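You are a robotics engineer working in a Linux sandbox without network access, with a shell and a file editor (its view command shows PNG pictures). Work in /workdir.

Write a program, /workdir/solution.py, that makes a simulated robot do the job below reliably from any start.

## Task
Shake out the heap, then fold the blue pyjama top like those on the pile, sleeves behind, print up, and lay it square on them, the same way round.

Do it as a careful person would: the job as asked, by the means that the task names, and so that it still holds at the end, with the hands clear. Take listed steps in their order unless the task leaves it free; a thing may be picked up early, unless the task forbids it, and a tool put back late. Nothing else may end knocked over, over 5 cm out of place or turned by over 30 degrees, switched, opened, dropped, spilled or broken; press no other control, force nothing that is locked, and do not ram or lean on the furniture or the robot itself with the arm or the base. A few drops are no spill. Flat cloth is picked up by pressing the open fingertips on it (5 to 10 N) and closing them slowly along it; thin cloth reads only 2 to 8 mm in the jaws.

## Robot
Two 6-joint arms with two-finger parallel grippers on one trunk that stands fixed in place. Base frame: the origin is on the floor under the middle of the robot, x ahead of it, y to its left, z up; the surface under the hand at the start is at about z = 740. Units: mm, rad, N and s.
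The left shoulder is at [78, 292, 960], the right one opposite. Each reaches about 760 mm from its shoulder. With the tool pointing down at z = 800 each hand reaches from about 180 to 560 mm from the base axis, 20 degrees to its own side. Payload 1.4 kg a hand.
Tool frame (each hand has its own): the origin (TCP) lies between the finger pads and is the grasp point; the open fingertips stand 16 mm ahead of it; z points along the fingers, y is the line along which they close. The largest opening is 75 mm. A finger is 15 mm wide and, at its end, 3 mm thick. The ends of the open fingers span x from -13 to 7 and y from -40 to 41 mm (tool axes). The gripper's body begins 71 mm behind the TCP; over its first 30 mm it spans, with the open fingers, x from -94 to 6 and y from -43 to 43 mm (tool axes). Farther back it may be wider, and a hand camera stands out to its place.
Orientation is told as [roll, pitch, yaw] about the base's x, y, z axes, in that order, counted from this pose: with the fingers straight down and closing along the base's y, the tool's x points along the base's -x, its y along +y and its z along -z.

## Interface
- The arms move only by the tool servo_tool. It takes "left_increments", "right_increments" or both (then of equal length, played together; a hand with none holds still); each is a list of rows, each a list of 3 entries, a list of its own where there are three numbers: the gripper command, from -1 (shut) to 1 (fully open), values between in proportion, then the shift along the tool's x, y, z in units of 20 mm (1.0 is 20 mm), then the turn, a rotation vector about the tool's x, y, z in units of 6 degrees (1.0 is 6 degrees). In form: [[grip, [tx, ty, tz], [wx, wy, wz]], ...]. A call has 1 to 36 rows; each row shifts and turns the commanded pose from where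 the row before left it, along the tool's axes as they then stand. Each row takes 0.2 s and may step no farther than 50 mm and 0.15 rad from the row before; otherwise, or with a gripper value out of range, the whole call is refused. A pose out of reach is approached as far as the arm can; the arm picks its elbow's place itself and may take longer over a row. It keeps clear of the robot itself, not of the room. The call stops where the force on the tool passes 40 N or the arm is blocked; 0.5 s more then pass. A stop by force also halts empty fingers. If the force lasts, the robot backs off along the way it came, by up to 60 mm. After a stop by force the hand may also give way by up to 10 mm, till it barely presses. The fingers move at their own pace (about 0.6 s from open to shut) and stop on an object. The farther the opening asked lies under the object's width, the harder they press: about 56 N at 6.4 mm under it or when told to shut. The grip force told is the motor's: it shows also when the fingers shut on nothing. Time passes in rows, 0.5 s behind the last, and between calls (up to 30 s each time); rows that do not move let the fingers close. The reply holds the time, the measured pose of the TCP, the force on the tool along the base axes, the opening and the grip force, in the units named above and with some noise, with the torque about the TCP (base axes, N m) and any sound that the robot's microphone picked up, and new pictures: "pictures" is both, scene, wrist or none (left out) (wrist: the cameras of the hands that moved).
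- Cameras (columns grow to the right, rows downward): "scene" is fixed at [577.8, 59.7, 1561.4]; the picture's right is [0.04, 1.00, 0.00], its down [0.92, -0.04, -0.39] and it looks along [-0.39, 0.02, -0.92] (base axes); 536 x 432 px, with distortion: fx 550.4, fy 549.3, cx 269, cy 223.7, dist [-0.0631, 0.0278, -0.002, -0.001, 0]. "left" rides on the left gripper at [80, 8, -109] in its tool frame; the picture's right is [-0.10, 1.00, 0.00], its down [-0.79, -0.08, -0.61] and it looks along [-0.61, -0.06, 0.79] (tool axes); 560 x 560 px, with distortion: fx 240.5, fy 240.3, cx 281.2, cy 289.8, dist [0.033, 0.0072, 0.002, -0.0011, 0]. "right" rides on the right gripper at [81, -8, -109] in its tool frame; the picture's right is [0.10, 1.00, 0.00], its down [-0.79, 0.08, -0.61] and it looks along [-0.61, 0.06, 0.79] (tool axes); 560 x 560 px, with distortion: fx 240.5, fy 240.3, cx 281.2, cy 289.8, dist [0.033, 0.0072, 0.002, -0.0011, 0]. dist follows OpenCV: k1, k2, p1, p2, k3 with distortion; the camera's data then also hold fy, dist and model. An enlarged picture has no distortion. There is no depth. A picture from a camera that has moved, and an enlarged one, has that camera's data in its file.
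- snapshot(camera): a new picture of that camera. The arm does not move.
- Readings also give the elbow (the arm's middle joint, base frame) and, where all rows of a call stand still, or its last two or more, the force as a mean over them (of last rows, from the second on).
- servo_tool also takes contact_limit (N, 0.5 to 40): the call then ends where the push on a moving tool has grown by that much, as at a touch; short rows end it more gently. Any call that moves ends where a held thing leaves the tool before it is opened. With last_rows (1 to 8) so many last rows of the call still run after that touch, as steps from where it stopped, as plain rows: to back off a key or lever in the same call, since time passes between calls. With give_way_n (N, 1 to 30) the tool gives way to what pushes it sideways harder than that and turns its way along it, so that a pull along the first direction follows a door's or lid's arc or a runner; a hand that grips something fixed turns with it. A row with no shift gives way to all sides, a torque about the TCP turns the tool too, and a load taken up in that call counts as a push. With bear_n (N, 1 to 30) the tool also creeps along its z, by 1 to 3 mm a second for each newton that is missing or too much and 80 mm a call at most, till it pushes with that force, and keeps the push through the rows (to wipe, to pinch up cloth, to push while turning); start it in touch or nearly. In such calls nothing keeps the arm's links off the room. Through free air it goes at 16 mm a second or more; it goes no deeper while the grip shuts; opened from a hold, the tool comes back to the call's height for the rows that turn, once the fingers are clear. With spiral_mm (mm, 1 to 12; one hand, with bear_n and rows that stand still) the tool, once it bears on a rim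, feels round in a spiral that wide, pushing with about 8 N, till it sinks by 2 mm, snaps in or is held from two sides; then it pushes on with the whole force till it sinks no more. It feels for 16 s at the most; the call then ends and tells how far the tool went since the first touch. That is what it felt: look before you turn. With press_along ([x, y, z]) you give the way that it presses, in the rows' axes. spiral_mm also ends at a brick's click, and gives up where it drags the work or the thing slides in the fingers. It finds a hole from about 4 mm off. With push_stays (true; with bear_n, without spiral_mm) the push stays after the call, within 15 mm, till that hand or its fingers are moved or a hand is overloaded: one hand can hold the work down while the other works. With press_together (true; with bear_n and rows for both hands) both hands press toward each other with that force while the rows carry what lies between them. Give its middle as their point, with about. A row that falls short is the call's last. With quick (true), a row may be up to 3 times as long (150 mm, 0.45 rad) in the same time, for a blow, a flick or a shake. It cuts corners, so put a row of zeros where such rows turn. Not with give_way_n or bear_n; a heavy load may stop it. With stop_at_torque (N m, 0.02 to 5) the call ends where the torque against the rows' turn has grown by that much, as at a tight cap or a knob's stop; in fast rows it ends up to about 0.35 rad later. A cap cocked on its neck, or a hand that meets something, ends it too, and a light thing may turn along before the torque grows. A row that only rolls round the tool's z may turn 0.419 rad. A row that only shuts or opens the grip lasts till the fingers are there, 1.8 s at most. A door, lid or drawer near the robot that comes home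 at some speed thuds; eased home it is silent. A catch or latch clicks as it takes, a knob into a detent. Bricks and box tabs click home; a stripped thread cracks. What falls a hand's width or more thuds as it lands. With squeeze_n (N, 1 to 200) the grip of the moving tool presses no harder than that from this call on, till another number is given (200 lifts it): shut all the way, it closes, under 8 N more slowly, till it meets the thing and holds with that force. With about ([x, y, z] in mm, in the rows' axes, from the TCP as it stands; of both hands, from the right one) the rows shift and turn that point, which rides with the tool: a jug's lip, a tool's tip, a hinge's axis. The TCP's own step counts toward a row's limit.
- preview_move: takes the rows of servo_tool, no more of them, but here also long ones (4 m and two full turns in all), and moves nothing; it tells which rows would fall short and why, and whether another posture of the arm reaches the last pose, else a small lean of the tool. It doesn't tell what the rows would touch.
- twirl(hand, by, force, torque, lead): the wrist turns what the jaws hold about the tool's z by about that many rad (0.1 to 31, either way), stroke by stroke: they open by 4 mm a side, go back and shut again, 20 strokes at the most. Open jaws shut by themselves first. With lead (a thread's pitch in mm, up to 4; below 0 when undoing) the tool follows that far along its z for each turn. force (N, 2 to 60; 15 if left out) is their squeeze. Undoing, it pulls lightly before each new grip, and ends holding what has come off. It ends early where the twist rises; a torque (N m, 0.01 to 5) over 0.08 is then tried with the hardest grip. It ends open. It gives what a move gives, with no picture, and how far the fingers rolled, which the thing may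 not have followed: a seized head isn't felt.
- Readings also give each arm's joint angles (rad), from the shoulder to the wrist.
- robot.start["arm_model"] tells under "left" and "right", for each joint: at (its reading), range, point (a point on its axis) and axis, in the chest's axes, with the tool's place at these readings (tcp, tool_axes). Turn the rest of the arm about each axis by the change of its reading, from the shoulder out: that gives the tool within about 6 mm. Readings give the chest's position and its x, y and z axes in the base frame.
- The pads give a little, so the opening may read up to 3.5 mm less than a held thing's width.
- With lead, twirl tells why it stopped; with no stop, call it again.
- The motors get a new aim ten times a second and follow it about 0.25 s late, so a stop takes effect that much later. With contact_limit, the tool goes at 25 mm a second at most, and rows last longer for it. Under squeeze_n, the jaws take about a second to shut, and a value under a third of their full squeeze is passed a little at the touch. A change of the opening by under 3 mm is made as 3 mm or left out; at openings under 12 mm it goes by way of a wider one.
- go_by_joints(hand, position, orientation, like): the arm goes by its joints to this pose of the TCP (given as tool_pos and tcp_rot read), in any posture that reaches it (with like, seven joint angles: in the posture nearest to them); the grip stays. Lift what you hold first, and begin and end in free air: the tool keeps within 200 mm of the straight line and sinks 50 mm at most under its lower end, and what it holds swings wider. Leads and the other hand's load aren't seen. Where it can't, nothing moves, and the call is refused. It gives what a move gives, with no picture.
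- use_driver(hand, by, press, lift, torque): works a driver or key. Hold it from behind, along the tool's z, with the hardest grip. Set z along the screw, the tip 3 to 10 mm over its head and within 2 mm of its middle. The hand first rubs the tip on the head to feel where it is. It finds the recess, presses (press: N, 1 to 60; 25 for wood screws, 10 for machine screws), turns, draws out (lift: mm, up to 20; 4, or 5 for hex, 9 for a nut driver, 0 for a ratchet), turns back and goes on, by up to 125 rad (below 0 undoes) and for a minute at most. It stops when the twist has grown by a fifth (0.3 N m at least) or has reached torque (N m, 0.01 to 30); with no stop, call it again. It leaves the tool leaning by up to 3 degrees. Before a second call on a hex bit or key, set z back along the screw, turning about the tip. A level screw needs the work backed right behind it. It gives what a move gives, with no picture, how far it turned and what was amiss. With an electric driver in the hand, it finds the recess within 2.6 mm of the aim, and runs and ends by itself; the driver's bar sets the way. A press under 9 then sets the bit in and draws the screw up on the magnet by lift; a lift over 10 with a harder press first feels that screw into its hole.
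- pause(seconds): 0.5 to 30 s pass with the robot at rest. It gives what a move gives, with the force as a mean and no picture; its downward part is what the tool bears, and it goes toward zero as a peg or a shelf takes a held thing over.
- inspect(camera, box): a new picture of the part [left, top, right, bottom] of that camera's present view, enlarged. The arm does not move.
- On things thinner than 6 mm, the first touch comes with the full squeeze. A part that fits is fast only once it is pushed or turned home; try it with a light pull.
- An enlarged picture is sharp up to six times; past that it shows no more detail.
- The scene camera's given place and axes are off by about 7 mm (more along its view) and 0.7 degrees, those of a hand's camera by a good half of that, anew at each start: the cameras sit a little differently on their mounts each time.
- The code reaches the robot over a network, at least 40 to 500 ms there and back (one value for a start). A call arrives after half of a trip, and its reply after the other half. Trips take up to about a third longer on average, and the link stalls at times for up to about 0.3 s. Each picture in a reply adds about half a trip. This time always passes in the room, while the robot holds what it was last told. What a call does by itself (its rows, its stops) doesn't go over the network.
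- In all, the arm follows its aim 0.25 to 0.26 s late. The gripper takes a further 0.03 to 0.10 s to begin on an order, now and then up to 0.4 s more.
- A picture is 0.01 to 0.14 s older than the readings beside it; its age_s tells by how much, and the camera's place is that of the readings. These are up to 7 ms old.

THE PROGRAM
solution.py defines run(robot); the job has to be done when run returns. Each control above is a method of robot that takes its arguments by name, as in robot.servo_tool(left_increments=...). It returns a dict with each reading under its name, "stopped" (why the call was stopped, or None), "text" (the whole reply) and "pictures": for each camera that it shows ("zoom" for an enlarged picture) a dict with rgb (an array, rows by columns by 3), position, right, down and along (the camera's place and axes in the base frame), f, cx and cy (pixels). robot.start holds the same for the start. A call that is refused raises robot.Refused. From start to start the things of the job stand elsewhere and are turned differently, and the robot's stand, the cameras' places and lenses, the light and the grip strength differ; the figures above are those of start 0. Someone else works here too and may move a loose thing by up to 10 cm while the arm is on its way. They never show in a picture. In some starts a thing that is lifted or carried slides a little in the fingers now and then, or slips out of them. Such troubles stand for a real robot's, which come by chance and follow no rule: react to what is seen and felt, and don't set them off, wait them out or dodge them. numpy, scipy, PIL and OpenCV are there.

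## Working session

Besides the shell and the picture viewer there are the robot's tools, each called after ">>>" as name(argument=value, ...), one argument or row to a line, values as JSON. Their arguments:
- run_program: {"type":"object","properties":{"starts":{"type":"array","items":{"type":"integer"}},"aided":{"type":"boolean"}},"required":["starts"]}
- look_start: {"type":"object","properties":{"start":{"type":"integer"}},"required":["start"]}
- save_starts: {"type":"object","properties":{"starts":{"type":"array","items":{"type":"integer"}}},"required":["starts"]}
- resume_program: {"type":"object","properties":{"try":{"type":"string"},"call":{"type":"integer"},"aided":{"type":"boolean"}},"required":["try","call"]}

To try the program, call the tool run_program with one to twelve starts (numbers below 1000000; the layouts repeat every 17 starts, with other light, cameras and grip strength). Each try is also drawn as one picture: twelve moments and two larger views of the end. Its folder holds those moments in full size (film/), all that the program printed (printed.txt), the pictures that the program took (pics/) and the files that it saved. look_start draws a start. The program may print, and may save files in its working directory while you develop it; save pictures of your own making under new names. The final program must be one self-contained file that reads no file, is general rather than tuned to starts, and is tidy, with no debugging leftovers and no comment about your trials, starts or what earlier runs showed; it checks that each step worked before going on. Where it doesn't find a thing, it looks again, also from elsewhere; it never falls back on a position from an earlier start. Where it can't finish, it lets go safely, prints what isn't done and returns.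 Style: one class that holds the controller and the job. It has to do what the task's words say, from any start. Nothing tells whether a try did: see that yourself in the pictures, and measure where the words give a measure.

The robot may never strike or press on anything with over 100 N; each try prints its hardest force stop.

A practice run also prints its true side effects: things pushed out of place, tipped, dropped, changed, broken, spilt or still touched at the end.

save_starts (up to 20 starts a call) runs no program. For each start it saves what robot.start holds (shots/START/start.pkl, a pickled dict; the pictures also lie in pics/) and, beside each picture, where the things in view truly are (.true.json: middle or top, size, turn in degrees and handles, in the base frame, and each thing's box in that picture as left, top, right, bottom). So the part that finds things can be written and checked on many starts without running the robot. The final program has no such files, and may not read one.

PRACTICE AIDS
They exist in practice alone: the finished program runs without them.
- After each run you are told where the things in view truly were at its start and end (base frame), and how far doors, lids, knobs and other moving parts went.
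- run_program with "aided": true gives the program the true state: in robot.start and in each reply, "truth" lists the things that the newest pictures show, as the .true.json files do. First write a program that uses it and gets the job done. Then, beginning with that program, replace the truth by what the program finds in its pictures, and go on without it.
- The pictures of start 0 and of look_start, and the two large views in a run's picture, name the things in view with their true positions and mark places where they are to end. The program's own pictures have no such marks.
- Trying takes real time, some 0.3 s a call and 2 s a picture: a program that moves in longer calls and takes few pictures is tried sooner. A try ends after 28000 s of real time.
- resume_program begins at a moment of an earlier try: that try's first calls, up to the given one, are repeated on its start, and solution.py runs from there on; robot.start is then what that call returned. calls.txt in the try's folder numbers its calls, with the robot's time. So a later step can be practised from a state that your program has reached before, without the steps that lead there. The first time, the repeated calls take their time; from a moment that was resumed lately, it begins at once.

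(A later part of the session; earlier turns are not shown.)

```bash
cd /workdir; cat dev/c_eye.py dev/d_map.py dev/e_hand.py
```

```text
    # --------------------------------------------------------------- cameras

    def view_of(self, camera, picture):
        """A picture with its lens and, for a hand's camera, the joints and the camera's seat on the tool."""
        left, _, right = np.linalg.svd(np.array([picture["right"], picture["down"], picture["along"]], float).T)
        view = dict(camera=camera, rgb=self.balanced(camera, picture["rgb"]), position=np.array(picture["position"], float),
                    rotation=left @ right, dist=np.array(picture.get("dist", np.zeros(5)), float),
                    lens=np.array([[picture["f"], 0, picture["cx"]],
                                   [0, picture.get("fy", picture["f"]), picture["cy"]], [0, 0, 1]], float))
        if camera in HANDS:
            position, rotation = self.read_pose(camera)
            view["joints"] = joints_for(camera, (position, rotation))
            view["seat"] = rotation.T @ (view["position"] - position), rotation.T @ view["rotation"]
        view["lines"] = self.find_lines(view)
        return view

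    def balanced(self, camera, rgb):
        """The picture with the pale surroundings of that camera's first picture as grey of value 1."""
        rgb = rgb.astype(np.float32)
        if camera not in self.white:
            value = rgb.mean(axis=2)
            self.white[camera] = np.median(rgb[value > np.percentile(value, 75)], axis=0)
        return rgb / self.white[camera]

    @staticmethod
    def rays(view, pixels):
        """Unit rays through pixels, in the camera's axes."""
        flat = cv2.undistortPoints(np.asarray(pixels, float).reshape(-1, 1, 2), view["lens"], view["dist"])
        rays = np.c_[flat.reshape(-1, 2), np.ones(len(flat))]
        return rays / np.linalg.norm(rays, axis=1)[:, None]

    @staticmethod
    def project(view, points):
        """Pixels at which points appear; far outside the picture for points that the lens doesn't cover."""
        local = (points - view["position"]) @ view["rotation"]
        depth = np.maximum(local[..., 2], 1e-3)
        x, y = local[..., 0] / depth, local[..., 1] / depth
        covered = x * x + y * y < 3.5
        x, y = np.where(covered, x, 2.0), np.where(covered, y, 2.0)
        k1, k2, p1, p2, k3 = view["dist"]
        r2 = x * x + y * y
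        gain = 1 + r2 * (k1 + r2 * (k2 + r2 * k3))
        u = view["lens"][0, 0] * (x * gain + 2 * p1 * x * y + p2 * (r2 + 2 * x * x)) + view["lens"][0, 2]
        v = view["lens"][1, 1] * (y * gain + p1 * (r2 + 2 * y * y) + 2 * p2 * x * y) + view["lens"][1, 2]
        return np.where(covered, u, -99).astype(np.float32), np.where(covered, v, -99).astype(np.float32)

    def find_lines(self, view):
        """Straight edges of the room: the rays to their two ends and their lengths in pixels."""
        rgb = cv2.GaussianBlur(view["rgb"], (0, 0), 0.8)
        grey = rgb.mean(axis=2)
        white = np.percentile(grey, 99)
        stretched = np.clip((grey / white - 0.25) * 340, 0, 255).astype(np.uint8)
        found = cv2.createLineSegmentDetector(0, 0.8, 0.6, 0.6).detect(stretched)[0]
        ends = np.zeros((0, 2, 2)) if found is None else found.reshape(-1, 2, 2)
        other = (rgb.max(axis=2) < 0.3 * white) | (rgb[..., 2] > 1.3 * rgb[..., 0])
        other = cv2.dilate(other.astype(np.uint8), np.ones((9, 9)))
        along = ends[:, :1] + (ends[:, 1:] - ends[:, :1]) * np.linspace(0, 1, 7)[:, None]
        on_other = ndimage.map_coordinates(other, [along[..., 1], along[..., 0]], order=0, mode="nearest")
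        length = np.linalg.norm(ends[:, 0] - ends[:, 1], axis=1)
        keep = (length > 18) & (on_other.mean(axis=1) < 0.5)
        if not keep.any():
            return np.zeros((0, 3)), np.zeros((0, 3)), np.zeros(0)
        return self.rays(view, ends[keep, 0]), self.rays(view, ends[keep, 1]), length[keep]

    @staticmethod
    def line_planes(view):
        """Normals of the planes through the camera and each line, and how far (rad) each may be off."""
        first, second, length = view["lines"]
        normals = np.cross(first, second)
        return normals / np.linalg.norm(normals, axis=1)[:, None], 0.002 + 0.35 / length

    def line_score(self, view, rotations, blur):
        """How well the lines run along the room's axes under each camera-to-room rotation."""
        normals, error = self.line_planes(view)
        off = np.abs(np.einsum("mij,nj->mni", rotations, normals)).min(axis=2)
        return (np.sqrt(view["lines"][2]) * np.exp(-0.5 * (off / np.hypot(error, blur)) ** 2)).sum(axis=1)

    def align(self, view, guess, leeway, blurs):
        """Refines a camera-to-room rotation on the lines; gives it with its information matrix."""
        normals, error = self.line_planes(view)
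        rotation = guess
        for blur in blurs:
            turned = normals @ rotation.T
            axis = np.abs(turned).argmin(axis=1)
            off, spread = turned[np.arange(len(turned)), axis], np.hypot(error, blur)
            weight = 1 / spread ** 2 / (1 + (off / spread / 2) ** 2) ** 2
            slope = np.cross(turned, np.eye(3)[axis])
            information = slope.T @ (slope * weight[:, None]) + np.eye(3) / leeway ** 2
            pull = slope.T @ (weight * off) + to_rotvec(rotation @ guess.T) / leeway ** 2
            rotation = from_rotvec(-np.linalg.solve(information, pull)) @ rotation
        return rotation, information

    def camera_pose(self, view, wrist_error, mount_error):
        position, rotation = pose_for(view["camera"], view["joints"] + wrist_error)
        seat = view["seat"][0] + self.seat_error[view["camera"]]
        return position + rotation @ seat, rotation @ from_rotvec(mount_error) @ view["seat"][1]

    def seat_camera(self, hand, views):
        """Finds where a camera truly sits on its hand from where the open fingertips show in its views."""
        views = [view for view in views if view["camera"] == hand]
        grey = np.max([cv2.GaussianBlur(view["rgb"].mean(axis=2), (0, 0), 0.6) for view in views], axis=0)
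        seat, rotation = views[0]["seat"]
        on_tool = dict(views[0], position=seat, rotation=from_rotvec(self.mount_error[hand]) @ rotation)
        tips = []
        for side in (-1, 1):
            grid = Frame((0, side * OPEN_TIP[1]), 0, (-35, 30), (-18, 18), 0.25)
            patch = cv2.remap(grey, *self.project(on_tool, grid.points(OPEN_TIP[2])), cv2.INTER_LINEAR)
            finger = grid.cells(patch <= (np.percentile(patch, 3) + np.percentile(patch, 80)) / 2)
            tips.append(at_height(grid.xy(*finger[finger[:, 0] > finger[:, 0].max() - 2].mean(axis=0)), OPEN_TIP[2]))
        scale = 2 * OPEN_TIP[1] / np.linalg.norm(tips[1] - tips[0])
        error = OPEN_TIP * (1, 0, 1) - scale * (np.mean(tips, axis=0) - seat) - seat
        if np.linalg.norm(error) < 20:
            self.seat_error[hand] = error

    def calibrate(self, views):
        """Finds the room's yaw and the offsets of the wrist joints from the room's straight lines."""
        views = [view for view in views if view["camera"] in HANDS and len(view["lines"][2]) > 10]
        span = np.radians(np.arange(-7.5, 7.6, 1.5))
        leans = from_rotvec(np.stack(np.meshgrid(span, span, [0.0]), -1).reshape(-1, 3))
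        yaws = np.arange(-45, 45, 1.5)
        tries = np.array([turn(2, -yaw) for yaw in yaws])[:, None] @ leans
        scores = [self.line_score(view, tries.reshape(-1, 3, 3) @ view["rotation"], 0.012).reshape(len(yaws), -1)
                  for view in views]
        yaw = yaws[np.argmax(ndimage.gaussian_filter1d(sum(score.max(axis=1) for score in scores), 1, mode="wrap"))]
        tries = (np.array([turn(2, -yaw - step) for step in np.arange(-6, 6.1, 1.5)])[:, None] @ leans).reshape(-1, 3, 3)
        measured = []
        for view in views:
            guesses = tries @ view["rotation"]
            best = np.argsort(-self.line_score(view, guesses, 0.012))[:6]
            fits = [self.align(view, guess, 0.07, (0.02, 0.012, 0.008, 0.004, 0.002, 0, 0)) for guess in guesses[best]]
            rotation, information = max(fits, key=lambda fit: self.line_score(view, fit[0][None], 0.002)[0])
            spread = np.linalg.inv(information) + np.eye(3) * np.radians(0.25) ** 2
            measured.append((view, rotation, np.linalg.cholesky(np.linalg.inv(spread)).T))

        def unpack(values, hand):
            own = values[1 + 6 * HANDS.index(hand):][:6]
            return np.r_[0, 0, 0, own[:3]], own[3:]

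        def misfit(values):
            parts = [values[1:] / np.radians([3, 3, 3, 0.4, 0.4, 0.4] * 2)]
            for view, rotation, weight in measured:
                modelled = turn(2, -values[0]) @ self.camera_pose(view, *unpack(values, view["camera"]))[1]
                off = weight @ to_rotvec(rotation @ modelled.T)
                parts.append(off / (1 + off @ off / 9) ** 0.4)
            return np.concatenate(parts)

        fit = least_squares(misfit, np.r_[yaw, np.zeros(12)], x_scale=np.r_[1, np.full(12, 0.02)])
        self.room_yaw = fit.x[0]
        for hand in HANDS:
            self.wrist_error[hand], self.mount_error[hand] = unpack(fit.x, hand)
            self.seat_camera(hand, views)

    def locate(self, view):
        """Gives a view its true place and axes."""
        to_room = turn(2, -self.room_yaw)
        if view["camera"] in HANDS:
            hand = view["camera"]
            _, rotation = self.camera_pose(view, self.wrist_error[hand], self.mount_error[hand])
            refined = to_room.T @ self.align(view, to_room @ rotation, 0.007, (0.015, 0.008, 0.004, 0.002, 0))[0]
            sag = to_rotvec(refined @ rotation.T)[:2] @ unit(np.degrees(view["joints"][0]) + 90)
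            wrist_error = self.wrist_error[hand] + [0, 0, 0, sag, 0, 0]
            view["position"] = self.camera_pose(view, wrist_error, self.mount_error[hand])[0]
            view["rotation"] = refined
        return view
    @staticmethod
    def colours(view):
        """Masks of a picture, by name: the blue top, the pile, its top garment, the print's moon and the robot's parts."""
        def filled(mask):
            return ndimage.binary_fill_holes(cv2.morphologyEx(mask.astype(np.uint8), cv2.MORPH_CLOSE, np.ones((3, 3))))

        if "masks" not in view:
            rgb = cv2.GaussianBlur(view["rgb"], (0, 0), 0.7)
            red, green, blue = rgb.transpose(2, 0, 1)
            ground = (blue > 1.45 * red + 0.015) & (blue > 1.15 * green)
            coloured = rgb.max(axis=2) > 1.5 * rgb.min(axis=2) + 0.03
            top, moon = filled(ground), (red > 1.4 * blue + 0.02) & (green > 0.75 * red) & (green < red)
            dark = ~top & ~coloured & (rgb.max(axis=2) < 0.4)
            dark = cv2.dilate(cv2.morphologyEx(dark.astype(np.uint8), cv2.MORPH_OPEN, np.ones((4, 4))), np.ones((7, 7))) > 0
            enclosed = cv2.morphologyEx((ground | dark).astype(np.uint8), cv2.MORPH_CLOSE, np.ones((21, 21))) > 0
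            view["masks"] = dict(top=top, pile=filled(coloured | ground), upper=filled(red > 1.9 * blue + 0.02) & ~top, moon=moon,
                                 print=moon | enclosed & (red > 0.75 * blue) & ~dark, clear=~dark)
        return view["masks"]

    def on_grid(self, view, grid, z, *names):
        """Which cells of a grid at height z a view shows, and which of them lie in the named masks."""
        masks, (u, v) = self.colours(view), self.project(view, grid.points(z))
        return [cv2.remap(masks["clear"].astype(np.uint8), u, v, cv2.INTER_NEAREST) > 0] + [
            cv2.remap(masks[name].astype(np.float32), u, v, cv2.INTER_LINEAR, borderMode=cv2.BORDER_REPLICATE) > 0.5
            for name in names]

    def outline_shift(self, view, outline, point, spread):
        """How far an outline lies off near a point in a close view, and how well it then fits."""
        grid, mask, z, _ = outline
        patch = Frame(point, 0, *[(-2 * spread, 2 * spread)] * 2, 1.0)
        seen, blue = self.on_grid(view, patch, z, "top")
        wider = Frame(point, 0, *[(-2 * spread - 24, 2 * spread + 24)] * 2, 1.0)
        cells = (grid.st(wider.points(z)) - (grid.s[0], grid.t[0])) / grid.cell
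        known = ndimage.map_coordinates(mask.astype(np.float32), cells.transpose(2, 0, 1), order=1)
        weight = seen * np.exp(-np.add.outer(patch.s ** 2, patch.t ** 2) / (2 * spread ** 2))
        if weight.sum() < 300:
            return np.zeros(2), 1.0
        match = cv2.matchTemplate(2 * known - 1, (weight * (2 * blue - 1) / weight.sum()).astype(np.float32), cv2.TM_CCORR)
        shifts = np.stack(np.meshgrid(*[np.arange(24, -25, -1.0)] * 2, indexing="ij"), axis=-1)
        best = np.unravel_index(np.argmax(match - 3.3e-3 / spread * (shifts ** 2).sum(axis=2)), match.shape)
        return shifts[best], float(match[best])

    def patches(self, views, grid, heights, name):
        """The patches of a grid that lie in a mask at each height and in each view that shows them, largest first."""
        inside, outside = np.zeros(grid.shape, bool), np.zeros(grid.shape, bool)
        for view, z in itertools.product(views, heights):
            seen, within = self.on_grid(view, grid, z, name)
            inside |= seen & within
            outside |= seen & ~within
        labels = ndimage.label(ndimage.binary_opening(inside & ~outside))[0]
        order = np.argsort(-np.bincount(labels.ravel())[1:])[:6]
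        return [ndimage.binary_fill_holes(labels == index + 1) for index in order]

    def silhouette(self, views, grid, z):
        """The cells of a grid at height z that the blue top covers."""
        return (self.patches(views, grid, [z], "top") + [np.zeros(grid.shape, bool)])[0]

    def match(self, view, name, heights, pattern, guess, shift, twist):
        """How well a pattern fits a mask at all of some heights near a guessed frame, and the frame where it fits best."""
        half = len(pattern) // 2
        grid = guess.grid(*[(-shift - 2 * half, shift + 2 * half + 1)] * 2)
        seen, inside = np.all([self.on_grid(view, grid, z, name) for z in heights], axis=0)
        picture = cv2.GaussianBlur((seen * (2.0 * inside - 1)).astype(np.float32), (0, 0), 0.8)
        turned = (cv2.warpAffine(pattern, cv2.getRotationMatrix2D((half, half), angle, 1), pattern.shape)
                  for angle in range(-twist, twist + 1, 2))
        fits = np.array([cv2.matchTemplate(picture, weights, cv2.TM_CCORR) for weights in turned])
        peak = np.maximum(fits - fits.max() + 0.06, 0)
        labels = ndimage.label(peak)[0]
        angle, s, t = ndimage.center_of_mass(peak * (labels == labels.flat[fits.argmax()]))
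        return fits.max(), guess.moved(grid.cell * s - shift, grid.cell * t - shift, 2 * angle - twist)

    def print_in(self, view, guess, z, shift=120, twist=30):
        """How well the print shows in a view at height z near a guessed frame of the garment, and that frame."""
        score, frame = self.match(view, "print", [z], print_pattern(), guess.moved(*MOON), shift, twist)
        return score, frame.moved(*-MOON)

    def pictures_from(self, poses):
        self.travel(poses, pictures="wrist")
        return [self.locate(self.view_of(hand, self.reply["pictures"][hand])) for hand in poses]

    def look(self, centre, back=260.0, height=1110.0):
        """The views of both hands' cameras from where they overlook a place."""
        radii = {hand: np.clip(np.linalg.norm(centre - ARM_BASE[hand][:2]) - back, 200, 420) for hand in HANDS}
        return self.pictures_from({hand: radial_pose(hand, radii[hand], azimuth(hand, centre), height, 27) for hand in HANDS})

    def look_down(self, centre, hand="right", height=1120.0):
        """The view of one hand's camera from as nearly above a place as its arm gets."""
        radius, outward = np.linalg.norm(centre - ARM_BASE[hand][:2]), azimuth(hand, centre)
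        for back in range(20, 600, 20):
            rotation = attitude(outward, np.degrees(np.arctan2(back, height - PILE_Z)) - 14)
            pose = at_height(centre - back * unit(outward), height) - rotation @ CAMERA, rotation
            if back > radius - 250 or self.strains({hand: pose})[0].max() < 4:
                return self.pictures_from({hand: pose})[0]
        raise Unfinished("a place is too far away to be seen")


    # ---------------------------------------------------------------- grasps

    def grasps_at(self, points, closing, twist=15.0, reversal=0.0, leans=UPRIGHT):
        """Poses with level fingertips at points that close about along a bearing, or None.

        reversal is what it costs a hand to point its y axis against the bearing.
        """
        choices = []
        for hand, point in points.items():
            outward = azimuth(hand, point)
            off = wrap(closing - 90 - outward, 180)
            offs = [off] + ([off - np.sign(off) * 180] if abs(off) > 55 else [])
            choices.append([(attitude(outward + off, 5 + leans[hand]), attitude(outward + off / 2, 20)) for off in offs])
        options = [self.arranged(points, *({hand: own[part] for hand, own in zip(points, choice)} for part in (0, 1)),
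                                 twist=twist, level=0.04, pile=self.pile, rises=(0, 50))
                   for choice in itertools.product(*choices)]
        cost, poses = min(options, key=lambda option: option[0] + reversal * sum(
            rotation[:2, 1] @ unit(closing) < 0 for _, rotation in option[1].values()))
        return poses if np.isfinite(cost) else None

    def ways_through(self, stations, turned=0.0, heading=None, twist=15.0, grasps=None, leans=UPRIGHT):
        """Poses through stations ({hand: fingertip point}, tilt) for hands that turn their load by so many degrees.

        The turn counts from the grasps, or from the present poses. The fingers tilt toward the heading, or away from the
        arm's base, and lean about their closing line.
        """
        last = {hand: self.aim(hand)[1] for hand in stations[0][0]}
        closings = {hand: bearing((grasps[hand][1] if grasps else last[hand])[:, 1]) + turned for hand in last}
        ways = {hand: [] for hand in last}
        for points, tilt in stations:
            toward = {hand: azimuth(hand, point) if heading is None else heading for hand, point in points.items()}
            wishes = {hand: attitude(toward[hand], tilt, closings[hand] - 90 - toward[hand]) @ turn(1, -leans[hand]) for hand in points}
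            for hand, pose in self.fitted(points, wishes, last, twist).items():
                ways[hand].append(pose)
                last[hand] = pose[1]
        return ways

    def close_view(self, hand):
        view = self.view_of(hand, self.reply["pictures"][hand])
        view["position"], view["rotation"] = self.camera_pose(view, self.wrist_error[hand], self.mount_error[hand])
        return view

    def corrections(self, grasps, outline, spread, by_print):
        """From hands above their grasps: by how much each has to shift to meet the outline as planned.

        Along the bearing by_print, each goes by where its own camera saw the print.
        """
        shifts = {}
        for hand in grasps:
            view, point = self.close_view(hand), tips_of(grasps[hand])
            shift, match = self.outline_shift(view, outline, point, spread)
            if match < 0.55:
                raise Setback("the top no longer lies as it was seen")
            slant = (point - view["position"])[:2] / (view["position"][2] - point[2])
            shifts[hand] = shift - slant * (slant @ shift) / (slant @ slant + 0.5) if match > 0.8 else np.zeros(2)
            if by_print is not None:
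                shifts[hand] += unit(by_print) * (unit(by_print) @ (self.print_offsets.get(hand, 0) - shifts[hand]))
            self.note("shift", hand, shift, shifts[hand], round(match, 2))
        return shifts

    def press_and_close(self, grasps, opening, force):
        """Lowers the open fingertips on cloth, presses, and closes them along it."""
        if not self.move({hand: (position + at_height(-16 * rotation[:2, 2], 22), rotation)
                          for hand, (position, rotation) in grasps.items()}, step=30, settle=2):
            return
        paths, gives = {}, {hand: give(hand, pose) for hand, pose in grasps.items()}
        for hand in grasps:
            position, rotation = self.aim(hand)
            aim = position + at_height(0.7 * np.clip(position - self.pose(hand)[0], -12, 12), -22)
            paths[hand] = [(aim - UP * share * min(8 * gives[hand], 12), rotation, opening) for share in (-0.3, 0.5, 1, 1)]
        if not self.play(paths):
            return
        for hand in grasps:
            position, rotation = self.aim(hand)
            aim = at_height(position, self.pose(hand)[0][2] - np.clip(force * gives[hand], 6, 30))
            paths[hand] = [(aim, rotation, opening * share) for share in (1, 1, 0)]
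        self.play(paths)

    def pinch(self, grasps, outline, opening, hover=70.0, force=7.0, spread=22, by_print=None):
        """Pinches up cloth with each hand, after a close look at it; a hand that misses tries again, wider and harder."""
        if grasps is None:
            raise Setback("the top cannot be reached as it lies")
        missing = grasps
        for attempt in range(3):
            for hand in missing:
                self.opening[hand] = opening + 8 * attempt
            if self.travel({hand: raised(pose, hover) for hand, pose in missing.items()}, pictures="wrist"):
                if attempt == 0:
                    shifts = self.corrections(grasps, outline, spread, by_print)
                    missing = grasps = {hand: (pose[0] + at_height(shifts[hand], 0), pose[1]) for hand, pose in grasps.items()}
                self.press_and_close(missing, opening + 8 * attempt, force + 1.5 * attempt)
            missing = {hand: pose for hand, pose in missing.items() if not self.holds(hand)}
            if not missing:
                return grasps
            self.note("missed", list(missing))
            self.jaws(missing, opening)
        raise Setback("a pinch finds no cloth")

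    def carry(self, ways, **options):
        """Moves hands that hold cloth, and checks that they still do; after a stop they go on from the nearest pose."""
        ways = {hand: way if isinstance(way, list) else [way] for hand, way in ways.items()}
        for _ in range(3):
            self.regain(ways)
            done = self.move(ways, **options)
            if not all(self.holds(hand) for hand in ways):
                raise Setback("the cloth slipped out of a hand")
            if done:
                return
            nearest = np.argmin(sum(np.linalg.norm([pose[0] - self.pose(hand)[0] for pose in way], axis=1) for hand, way in ways.items()))
            ways, options = {hand: way[nearest:] for hand, way in ways.items()}, dict(options, step=20)
        raise Setback("an arm was stopped")

    def hands_apart(self):
        return np.linalg.norm(np.subtract(*(tips_of(self.pose(hand)) for hand in HANDS))[:2])

    def let_go(self, hands=HANDS, opening=26.0, rise=70.0):
        self.jaws(hands, opening)
        self.move(self.ways_through([({hand: tips_of(self.aim(hand)) + UP * rise for hand in hands}, 10)], twist=40))

    def shake(self, stroke, times):
        aims = {hand: self.aim(hand) for hand in HANDS}
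        self.play({hand: [(position - UP * share * stroke, rotation, 0.0) for share in [1, 0] * times]
                   for hand, (position, rotation) in aims.items()}, quick=True)

    @staticmethod
    def abreast(frame, stations, width, floor=TABLE_Z):
        """Stations of both hands side by side, from (s, height over the floor, tilt) in a frame."""
        return [({hand: at_height(frame.xy(s, side * width / 2), floor + height) for hand, side in zip(HANDS, (1, -1))}, tilt)
                for s, height, tilt in stations]

    def pair(self, frame, stations, width, toe_in, spins=(0, 0)):
        """Poses of both hands abreast that lean along a frame's heading, turned toward each other by toe_in."""
        return {hand: [self.eased(hand, on_tips(points[hand], attitude(frame.heading - side * toe_in, tilt, spin)))
                       for points, tilt in self.abreast(frame, stations, width)]
                for hand, side, spin in zip(HANDS, (1, -1), spins)}
```

```bash
cd /workdir; cat dev/f_room.py dev/g_pile.py
```

```text
    # ------------------------------------------------------------------ room

    def survey(self):
        """Calibrates the cameras, and finds the heap, the pile and the table; gives the heap's outline."""
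        views = [self.view_of(hand, self.reply["pictures"][hand]) for hand in HANDS]
        for left, right in SURVEY:
            self.travel({"left": radial_pose("left", *left), "right": radial_pose("right", *right)}, pictures="wrist")
            views += [self.view_of(hand, self.reply["pictures"][hand]) for hand in HANDS]
        self.calibrate(views)
        views = [self.locate(view) for view in views]
        self.home = self.pile = self.see_pile(Frame(next(self.search(views, "upper", PILE_Z, ["right"])), 0))
        outline = self.find_top(views[2:])
        self.find_table(views, np.array([self.home.origin, self.cells_of(outline).mean(axis=0)]))
        return outline

    def search(self, views, name, z, hands):
        """Gives the middles of a mask's patches within reach of hands: first those in views, then looking round."""
        grid = Frame((0, 0), 0, (-400, 900), (-1150, 1000), 5.0)
        near = np.any([np.linalg.norm(grid.points(z) - ARM_BASE[hand], axis=2) < 850 for hand in hands], axis=0)
        for left, right in ((0, -95), (45, -50), (-30, 0), (None, None)):
            for patch in self.patches(views, grid, [z], name):
                if 6000 < patch.sum() * grid.cell ** 2 < 160000 and near[patch].mean() > 0.7:
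                    yield grid.cells(patch).mean(axis=0)
            if left is not None:
                views = self.pictures_from({"left": radial_pose("left", 240, left, 1130, 18),
                                            "right": radial_pose("right", 240, right, 1130, 12)})
        raise Unfinished("the %s is not to be seen" % ("blue top" if name == "top" else "pile"))

    def find_top(self, views, z=TABLE_Z + 4):
        """The outline of the blue top; looks again until the views show all of it."""
        for back in (260, 340, 180):
            grid = Frame(next(self.search(views, "top", z, HANDS)), 0)
            mask = self.silhouette(views, grid, z)
            seen = np.any([self.on_grid(view, grid, z)[0] for view in views], axis=0)
            if mask.any() and seen[ndimage.binary_dilation(mask, iterations=3)].mean() > 0.995:
                break
            views = self.look(grid.origin, back)
        return Outline(grid, mask, z, views)

    @staticmethod
    def cells_of(outline):
        return outline.grid.xy(*outline.grid.cells(outline.mask).T)

    def pile_in(self, view, frame):
        """The pile's frame (toward the collars) near a guessed one, or None if a view doesn't show enough of it."""
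        name, heights, half = (("pile", (TABLE_Z + 20, PILE_Z + 30), (110, 92)) if self.covered else
                               ("upper", (PILE_Z - 12, PILE_Z - 2), (104, 85)))
        for shift, twist in ((120, 44 if self.covered else 90), (20, 16)):
            score, frame = self.match(view, name, heights, box_pattern(half), frame, shift, twist)
        grid = frame.grid((-100, 100), (-80, 80))
        moon = grid.cells(self.on_grid(view, grid, heights[1], "moon")[1])
        self.note("pile score", round(float(score), 2), len(moon))
        if score < 0.55 or len(moon) < 100:
            return None
        frame = frame.moved(0, 0, 180 * (moon[:, 0].mean() > 0))
        return Frame(frame.origin, wrap(frame.heading))

    def see_pile(self, guess, hand="right"):
        """The pile's frame, seen from above; looks again, and then round the table, if it isn't near a guess."""
        view = self.look_down(guess.origin, hand)
        others = self.search([view], "top" if self.covered else "upper", PILE_Z, [hand])
        while not (found := self.pile_in(view, guess)):
            guess = Frame(next(others), guess.heading)
            view = self.look_down(guess.origin, hand)
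        return found

    def find_table(self, views, things):
        """Finds the table's edges as the nearest sharp lines along the room's axes beyond things that lie on it."""
        ends = []
        for view in views:
            rays = np.stack(view["lines"][:2], axis=1) @ view["rotation"].T
            rays = rays[(rays[..., 2] < -0.2).all(axis=1) & (view["lines"][2] > 30)]
            points = view["position"] - rays / rays[..., 2:] * (view["position"][2] - TABLE_Z)
            shares = np.linspace(0.1, 0.9, 9)[:, None]
            u, v = self.project(view, points[:, :1] * shares + points[:, 1:] * (1 - shares))
            step = cv2.morphologyEx(cv2.GaussianBlur(view["rgb"].mean(axis=2), (0, 0), 1), cv2.MORPH_GRADIENT, np.ones((5, 5)))
            ends.append(points[np.median(ndimage.map_coordinates(step, [v, u], order=1), axis=1) > 0.05, :, :2])
        ends = np.concatenate(ends)
        ends = ends[np.linalg.norm(ends[:, :, None] - things, axis=3).max(axis=1).min(axis=1) > 260]
        self.table = []
        for heading in self.room_yaw + np.arange(4) * 90:
            outward, along = Frame((0, 0), heading).st(ends).transpose(2, 1, 0)
            inside = Frame((0, 0), heading).st(things)
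            keep = (np.ptp(outward, axis=0) < 0.05 * np.ptp(along, axis=0)) & (outward[0] > inside[:, 0].max() + 90)
            lengths = np.ptp(np.clip(along, inside[:, 1].min() - 130, inside[:, 1].max() + 130), axis=0)[keep]
            offsets = outward.mean(axis=0)[keep]
            edges = offsets[(np.abs(offsets[:, None] - offsets) < 12) @ lengths > 250]
            self.table.append((unit(heading), np.median(edges[edges < edges.min() + 20]) if len(edges) else inside[:, 0].max() + 150))

    def on_table(self, xy):
        """How far points lie inside the table's edges."""
        return np.min([edge - xy @ outward for outward, edge in self.table], axis=0)

    def off_walls(self, xy):
        """How far points lie from the table's edges that face away from the robot; a wall may stand there."""
        return np.min([edge - xy @ outward for outward, edge in self.table if edge > 0], axis=0)

    @staticmethod
    def off_pile(xy, origin, heading):
        """How far points lie outside a pile at a place."""
        along, across = ((np.abs(((xy - origin) * unit(heading + turned)).sum(axis=-1))) for turned in (0, 90))
        return np.maximum(along - PILE_HALF[0], across - PILE_HALF[1])

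    def places(self, usual, most_twist, cloth, reaches, avoid=None):
        """Places near the usual one (x, y, heading) for a step, best first: costs, origins, headings and cloth points.

        cloth lists points (s, t) on both sides, with the most that each may overhang the table; they stay off the pile
        to avoid. reaches gives, for each hand, points (s, t) with their easy and utmost distance from its base, and
        their easy and least distance from the box to keep out of.
        """
        x, y, twist = np.mgrid[-144:205:12, -384:385:12, -30:31:5].reshape(3, -1)
        origins = np.c_[x, y] + usual[:2]
        headings = usual[2] + twist + np.mean([azimuth(hand, origins) - azimuth(hand, usual[:2]) for hand in HANDS], axis=0)

        def placed(s, t):
            return origins + s[..., None] * unit(headings) + t[..., None] * unit(headings + 90)

        s, t, overhang = np.array([(s, side * t, overhang) for s, t, overhang in cloth for side in (1, -1)]).T[..., None]
        cloth = placed(s, t)
        costs = (np.hypot(x, y) / 100) ** 2 + (twist / 12) ** 2 + hardship(twist, 0, most_twist)
        costs += hardship(self.on_table(cloth), np.maximum(35 - overhang, 10), -overhang).sum(axis=0)
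        if avoid:
            costs += hardship(self.off_pile(cloth, avoid.origin, avoid.heading), 45, 10).sum(axis=0)
        for hand, points in reaches.items():
            s, t, *limits = np.array(points).T[..., None]
            costs += (hardship(np.linalg.norm(placed(s, t) - ARM_BASE[hand][:2], axis=2), *limits[:2])
                      + hardship(off_box(placed(s, t), KEEP_OUT), *limits[2:])).sum(axis=0)
        best = np.argsort(costs)[:2000]
        return costs[best], origins[best], headings[best], cloth[:, best]

    def plan_layout(self):
        """Chooses where the top is spread, where it is folded in half, and where the pile takes it."""
        reaches = {hand: [(160, side * 250, 710, 750, 30, 0), (-155, side * 250, 640, 660, 60, 15), (120, side * 135, 630, 660, 30, 0),
                          (215, side * 135, 735, 765, 30, 0), (-188, side * 135, 640, 660, 45, 5)]
                   for hand, side in zip(HANDS, (1, -1))}
        cloth = [(-190, 155, 40), (-110, 215, 80), (0, 150, -15), (70, 200, 70), (125, 150, 0), (200, 55, 30)]
        _, origins, headings, _ = self.places((500, -10, 0), 60, cloth, reaches, self.home)
        self.spread_at = Frame(origins[0], headings[0]).moved(-500, 0)
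        reaches = {"left": [(-104, 140, 630, 660, 45, 10), (176, 140, 730, 765, 60, 30), (-92, -86, 590, 640, 80, 30)],
                   "right": [(-104, -140, 630, 660, 90, 20), (176, -140, 730, 765, 60, 30), (68, -86, 545, 610, 80, 30)]}
        cloth = [(-114, 160, 80), (-50, 190, 100), (10, 200, 100), (60, 160, 60), (90, 110, 10), (114, 55, 10), (114, 0, 10), (-105, 90, 10)]
        costs, origins, headings, cloth = self.places((530, 126, -55), 35, cloth, reaches, self.home)
        reaches = {"left": [(-80, -80, 630, 740, 90, 30), (-80, 140, 750, 800, 30, 0)],
                   "right": [(75, -80, 620, 650, 75, 30), (0, 0, 550, 600, 110, 70)]}
        pile_costs, piles, pile_headings, _ = self.places((480, -210, -60), 15, [(*PILE_HALF, 40), (*-PILE_HALF, 40)], reaches)
        self.pushes_home = self.push_costs((480, -210, -60))
        pushes = self.pushes_home(np.c_[piles, pile_headings][None], 90)[0]
        pile_costs = pile_costs + 0.6 * pushes + 1.5 * np.maximum(pushes - 12, 0)
        clear = [self.off_pile(points[:, None], piles, pile_headings).min(axis=0) for points in cloth[4:14].transpose(1, 0, 2)]
        costs = costs[:, None] + pile_costs + hardship(np.array(clear, np.float32), 45, 5)
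        half, pile = np.unravel_index(costs.argmin(), costs.shape)
        self.halve_at = Frame(origins[half], headings[half]).moved(-114, 0)
        self.pile_at = Frame(piles[pile], pile_headings[pile])
        self.note("costs", round(costs.min()), half, pile)

    # ------------------------------------------------------------------ pile

    def draw_pile(self, pile, goal):
        """Presses the right hand's open fingertips on the pile and slides it round the arm's base toward a frame."""
        base = ARM_BASE["right"][:2]
        first, last = pile.origin - base, goal.origin - base
        swing = wrap(bearing(last) - bearing(first))
        grip = pile.st(pile.origin - np.clip(np.linalg.norm(first) - 520, 0, 85) * unit(bearing(first)))
        twist = swing + np.clip(wrap(goal.heading - pile.heading - swing), -125, 125) * (0.6 if np.linalg.norm(first) > 650 else 1)
        # The pile turns along only while it slides, so a short way goes by a detour.
        way, detour = [], np.clip(40 + 1.5 * abs(twist) - np.linalg.norm(last - first) / 2, 0, 70)
        for share in np.linspace(0, 1, int(np.linalg.norm(last - first) / 70 + abs(twist) / 40 + detour / 30) + 2):
            radius = np.linalg.norm(first) * (1 - share) + np.linalg.norm(last) * share
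            radius += (max(radius - detour, 370) - radius) * np.sin(np.pi * share)
            frame = Frame(base + radius * unit(bearing(first) + swing * share), pile.heading + twist * share)
            heading = bearing(first) + (swing - twist) * (0.1 if np.linalg.norm(first) > 650 else 0.3) + twist * share
            cost, poses = self.arranged({"right": at_height(frame.xy(*grip), PILE_Z)}, {"right": attitude(heading, 0)},
                                        {"right": way[-1][1] if way else attitude(heading, 20)}, twist=3, level=0.02)
            if np.isinf(cost):
                break
            way.append(poses["right"])
        if len(way) < 2:
            raise Unfinished("the pile is out of reach")
        self.opening["right"] = 75.0
        if not self.travel({"right": raised(way[0], 50)}):
            return
        self.move({"right": raised(way[0], 5)}, step=25, settle=1)
        lag = np.clip(self.pose("right")[0][2] - way[0][0][2] - 5, -8, 8)
        # A firm press keeps the garments together; it eases at the end, where the arm has to catch up with its command.
        for force in (DRAW_FORCE, DRAW_FORCE / 2):
            pressed = [raised(pose, -lag - min(force * give("right", pose), DRAW_DEPTHS[pose is way[-1]])) for pose in way]
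            if self.follow({"right": pressed[:1]}, step=12, settle=1):
                start = self.pose("right")[0]
                if self.follow({"right": pressed[1:]}, step=20, settle=1):
                    short = at_height((way[-1][0] - way[0][0]) - (self.pose("right")[0] - start), 0)
                    self.follow({"right": [(pressed[-1][0] + short, way[-1][1])]}, step=20, settle=1)
                break
        position, rotation = self.pose("right")
        self.follow({"right": [(at_height(position, self.aim("right")[0][2] + 10), rotation), (position + UP * 70, rotation)]}, step=30)

    def fetch_pile(self):
        """Slides the pile to where both hands reach it."""
        self.park("left")
        seen = self.see_pile(self.pile)
        self.home, self.pile, self.pile_away = seen if self.pile is self.home else self.home, seen, True
        for leeway in (1.0, 1.0, 1.0, 1.3, 1.6):
            self.draw_pile(self.pile, self.pile_at)
            self.pile = self.see_pile(self.pile_at)
            off, turned = self.pile_at.offset_of(self.pile)
            planned, actual = self.pushes_home(np.array([[[*frame.origin, frame.heading] for frame in (self.pile_at, self.pile)]]), 40)[0]
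            if off < 40 * leeway and turned < 20 * leeway and (actual < planned + 5 or leeway > 1):
                return
        raise Unfinished("the pile does not come within reach of both hands")

    def pushes(self, states, kinds, daring=0):
        """For piles (x, y, heading) and pushes on a side (offsets along it, slants, lengths): the piles after them,
        the fingertips' first and last places, the mean bearings into the side, and what they cost each hand.

        daring tells by how much the pushes may pass the limits within which a hand surely fits.
        """
        side, offset, slant, length = (part.ravel() for part in np.meshgrid(np.arange(4), *kinds))
        normal = states[0, 2] + 90 * side
        depth, half = PILE_HALF[side % 2] - 1, PILE_HALF[1 - side % 2]
        along, turned = offset * half, np.zeros(len(side))
        first = states[:, None, :2] - depth[:, None] * unit(normal) + along[:, None] * unit(normal + 90)
        last = first + length[:, None] * unit(normal + slant)
        # The pile swings out ahead of the fingertips against the table's friction, and they slip a little along its side.
        for _ in range(12):
            inward, sideways = unit(slant - turned).T * length / 12
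            swing = -(along * inward + depth * sideways * PUSH_GRIP) / (PILE_GYRATION ** 2 + along ** 2 + depth ** 2 * PUSH_GRIP)
            along, turned = along + (1 - PUSH_GRIP) * (sideways + swing * depth), turned + np.degrees(swing)
        middle = last + depth[:, None] * unit(normal + turned) - along[:, None] * unit(normal + turned + 90)
        fits = (np.abs(slant - turned) < 36) & (np.abs(turned) < 42) & (np.abs(along) < 0.8 * half)
        outcomes = np.dstack([middle, states[:, 2:] + turned])
        fits = fits & (self.on_table(middle) > np.minimum(75, self.on_table(states[:, None, :2]) + 1))
        fits = fits & (self.off_stand(outcomes) > np.minimum(15, self.off_stand(states[:, None]) + 1))
        fits = {hand: fits.copy() for hand in HANDS}
        for hand, (point, farther) in itertools.product(HANDS, ((first - 40 * unit(normal), 0), (last, 35))):
            radius, outward = np.linalg.norm(point - ARM_BASE[hand][:2], axis=2), azimuth(hand, point)
            reach = np.interp(np.abs(wrap(normal - outward)), *PUSH_REACH) + farther + daring
            camera = 130 * unit(outward) - 85 * unit(normal)
            camera *= np.minimum(160 / np.linalg.norm(camera, axis=2, keepdims=True), 1)
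            fits[hand] &= (radius < np.minimum(reach, 650)) & (radius > 220 + 30 * unit(normal - outward)[..., 0])
            fits[hand] &= (off_box(point - 30 * unit(normal), KEEP_OUT) > 12) & (self.on_table(point) > 10)
            fits[hand] &= self.off_walls(point + camera) > 15 - daring
        efforts = {hand: np.where(fits[hand], PUSH_EFFORT[hand], np.float32("inf")) for hand in HANDS}
        return outcomes, first, last, normal + turned / 2, efforts

    def off_stand(self, states):
        """How far piles (x, y, heading) lie from the box that the robot stands on."""
        middle, heading = states[..., :2], states[..., 2]
        across = (np.abs(middle) - BODY[:2] - np.abs(unit(heading)) * PILE_HALF[0] - np.abs(unit(heading + 90)) * PILE_HALF[1]).max(axis=-1)
        return np.where((np.abs(middle) > BODY[:2] - 30).all(axis=-1), self.off_pile(np.sign(middle) * BODY[:2], middle, heading), across)

    def misplacement(self, states):
        """How bad it is to leave piles (x, y, heading) as they lie, in pushes."""
        off, turned = np.linalg.norm(states[..., :2] - self.home.origin, axis=-1), np.abs(wrap(states[..., 2] - self.home.heading))
        return np.minimum((off / 13) ** 2 + (turned / 8) ** 2 + hardship(off, 22, 40) + hardship(self.off_stand(states), 22, 0), 60)

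    def push_costs(self, near):
        """A function that tells about how many more pushes bring home piles near one that a push of some length aims at."""
        home = np.array([*self.home.origin, self.home.heading])
        here = np.array([*near[:2], home[2] + wrap(near[2] - home[2])])
        cell, border = np.array([20.0, 20.0, 7.5]), np.array([8, 8, 5])
        low = np.floor(np.minimum(here - home, 0) / cell) - border
        shape = (np.ceil(np.maximum(here - home, 0) / cell) + border - low + 1).astype(int)
        states = home + (np.moveaxis(np.indices(shape), 0, -1) + low) * cell

        def indices(states):
            return np.moveaxis(np.dstack([states[..., :2] - home[:2], wrap(states[..., 2] - home[2])]) / cell - low, -1, 0)

        targets = []
        for layer in states.transpose(2, 0, 1, 3):
            outcomes, *_, efforts = self.pushes(layer.reshape(-1, 3), ([-0.65, -0.35, 0, 0.35, 0.65], [-18, 0, 18], PUSH_LENGTHS))
            cells = np.ravel_multi_index(indices(outcomes).round().astype(int), shape, mode="clip").astype(np.int32)
            targets.append((3 * cells + np.arange(cells.shape[1], dtype=np.int32) % 3, np.minimum(*efforts.values())))
        staying = costs = self.misplacement(states)
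        grazing = hardship(self.off_stand(states), 15, -10)
        for _ in range(14):
            # The longer a push, the less sure is where it ends.
            likely = np.stack([ndimage.gaussian_filter(costs, (5 + length / 12) * np.array([1, 1, 0.45]) / cell, mode="constant", cval=60.0)
                               for length in PUSH_LENGTHS], axis=-1)
            moving = np.stack([(effort + likely.ravel()[cells]).min(axis=1) for cells, effort in targets], axis=1)
            costs = np.minimum(staying, moving.reshape(shape) + grazing)

        def costs_after(states, lengths):
            kinds = np.broadcast_to(np.interp(lengths, PUSH_LENGTHS, range(3)), states.shape[:2])
            return np.minimum(self.misplacement(states) + 0.3 + (lengths / 50) ** 2,
                              ndimage.map_coordinates(likely, [*indices(states), kinds], order=1, cval=60.0))

        return costs_after

    def push_way(self, hand, first, last, normal):
        """Poses for a push with the shut fingers, whose front stands nearly upright, or None."""
        poses, count = [], int(np.linalg.norm(last - first) / 32) + 2
        spin = azimuth(hand, first) - normal
        first, last = np.array([first, last]) + PUSH_SHORT * unit(azimuth(hand, (first + last) / 2))
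        for point in [first - 40 * unit(normal), first - 20 * unit(normal), *np.linspace(first, last, count)]:
            wish = attitude(normal, PUSH_LEAN + (FINGER_SLANTS @ unit(spin)).max(), spin)
            cost, found = self.arranged({hand: at_height(point, PUSH_Z)}, {hand: wish},
                                        {hand: poses[-1][1] if poses else wish}, twist=30, lean=8, rises=(0,) if poses else (0, 90))
            pose = found[hand]
            edges = np.c_[np.tan(np.radians(FINGER_SLANTS)), np.ones(4)] @ pose[1].T
            centres = spheres(hand, pose, joints_for(hand, pose))[:, :2]
            if (np.isinf(cost) or (edges[:, :2] @ unit(normal) / edges[:, 2]).max() > 0.06
                    or (self.off_walls(centres) - SPHERE_RADIUS).min() < -12
                    or poses and np.linalg.norm(to_rotvec(poses[-1][1].T @ pose[1])) > 0.3):
                return None
            poses.append(pose)
            spin = bearing(pose[1][:, 1]) - 90 - normal
        return poses

    def push_pile(self, hand, way):
        """Moves the shut fingertips along a way just over the table, each joint led by what its friction holds back."""
        if hand == "left":
            self.park("right")
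        self.opening[hand] = 0.0
        before = joints_for(hand, raised(way[0], 90))
        done = self.travel({hand: raised(way[0], 90)})
        legs = [pose for start, end in zip(way, way[1:])
                for pose in self.between(hand, start, end, max(round(np.linalg.norm(end[0] - start[0]) / PUSH_LEG), 1), False)]
        lead, lag, heights = np.zeros(6), np.zeros(3), []
        for index, pose in enumerate(way[:1] + legs + way[-1:]):
            joints = joints_for(hand, pose)
            lead, before = np.clip(lead + 6 * (joints - before), -JOINT_LAG, JOINT_LAG), joints
            position, rotation = pose_for(hand, joints + PUSH_LEAD * lead - JOINT_SAG)
            if not (done and self.follow({hand: [(position - lag, rotation)]}, step=24)):
                break
            off = self.pose(hand)[0] - pose[0]
            # What friction holds back on the way down is let go as soon as the hand moves sideways.
            gain = 1.0 if off[2] < 0 else PUSH_GAIN if index else 0.0
            lag = np.clip(lag + off * (0.3, 0.3, gain), -16, (16, 16, 11))
            heights.append(round(off[2]))
        self.note("heights", heights)
        self.last_push = [tips_of(way[0]), tips_of(way[2]), tips_of(way[-1]), tips_of(self.pose(hand)), way[-1][1]]
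        position, rotation = self.pose(hand)
        self.move({hand: [(position + (way[0][0] - way[2][0]) * 0.6 + UP * rise, rotation) for rise in (15, 100)]}, step=30)
        self.opening[hand] = 75.0
        if hand == "left":
            self.park("left")

    def next_push(self, pile, futile):
        """The best push for the pile, as a hand, its way and the frame that it leads to; None if none is worth it.

        futile lists the places where pushes began that led nowhere.
        """
        state = np.array([[*pile.origin, pile.heading]])
        staying = self.misplacement(state)[0]
        outcomes, firsts, lasts, normals, efforts = self.pushes(
            state, (np.linspace(-0.65, 0.65, 11), np.linspace(-20, 20, 9), [20, 30] * int(staying < 15) + [40, 60, 90, 125, 160]), 35)
        fresh = np.all([np.linalg.norm(firsts[0] - point, axis=1) > 45 for point in futile], axis=0)
        values, choices = np.where(fresh, self.pushes_home(outcomes, np.linalg.norm(lasts - firsts, axis=2))[0], np.inf), []
        for hand in HANDS:
            own = values + efforts[hand][0]
            best = own.reshape(44, -1).argmin(axis=1) + np.arange(0, len(own), len(own) // 44)
            choices += [(own[index], hand, index) for index in best if own[index] < staying]
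        for _, hand, index in sorted(choices):
            if way := self.push_way(hand, firsts[0, index], lasts[0, index], normals[index]):
                return hand, way, Frame(outcomes[0, index], outcomes[0, index, 2])
        return None

    def return_pile(self):
        """Pushes the pile back to where it lay."""
        self.park("left")
        self.pushes_home = self.push_costs([*self.pile.origin, self.pile.heading])
        # A top that overhangs the pile makes it seem shifted, by as much wherever it lies.
        seen, futile = self.see_pile(self.pile), []
        seeming = np.clip(seen.st(self.pile.origin), -20, 20) / 2
        self.pile = seen.moved(*seeming)
        for _ in range(20):
            self.note("pile at", self.pile.origin, round(self.pile.heading), "off", self.home.st(self.pile.origin), round(wrap(self.pile.heading - self.home.heading)))
            push = self.next_push(self.pile, futile)
            if push is None:
                break
            hand, way, expected = push
            self.note("push to", hand, expected.origin, round(expected.heading))
            self.push_pile(hand, way)
            before, self.pile = self.pile, self.see_pile(expected).moved(*seeming)
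            futile = futile + [tips_of(way[2])[:2]] if np.dot(before.offset_of(self.pile), (1, 2)) < 12 else []
        self.pile_away = False
        off, turned = self.home.offset_of(self.pile)
        if off > 40 or turned > 24:
            raise Unfinished("the pile is %d mm and %d degrees from where it lay" % (off, turned))
```

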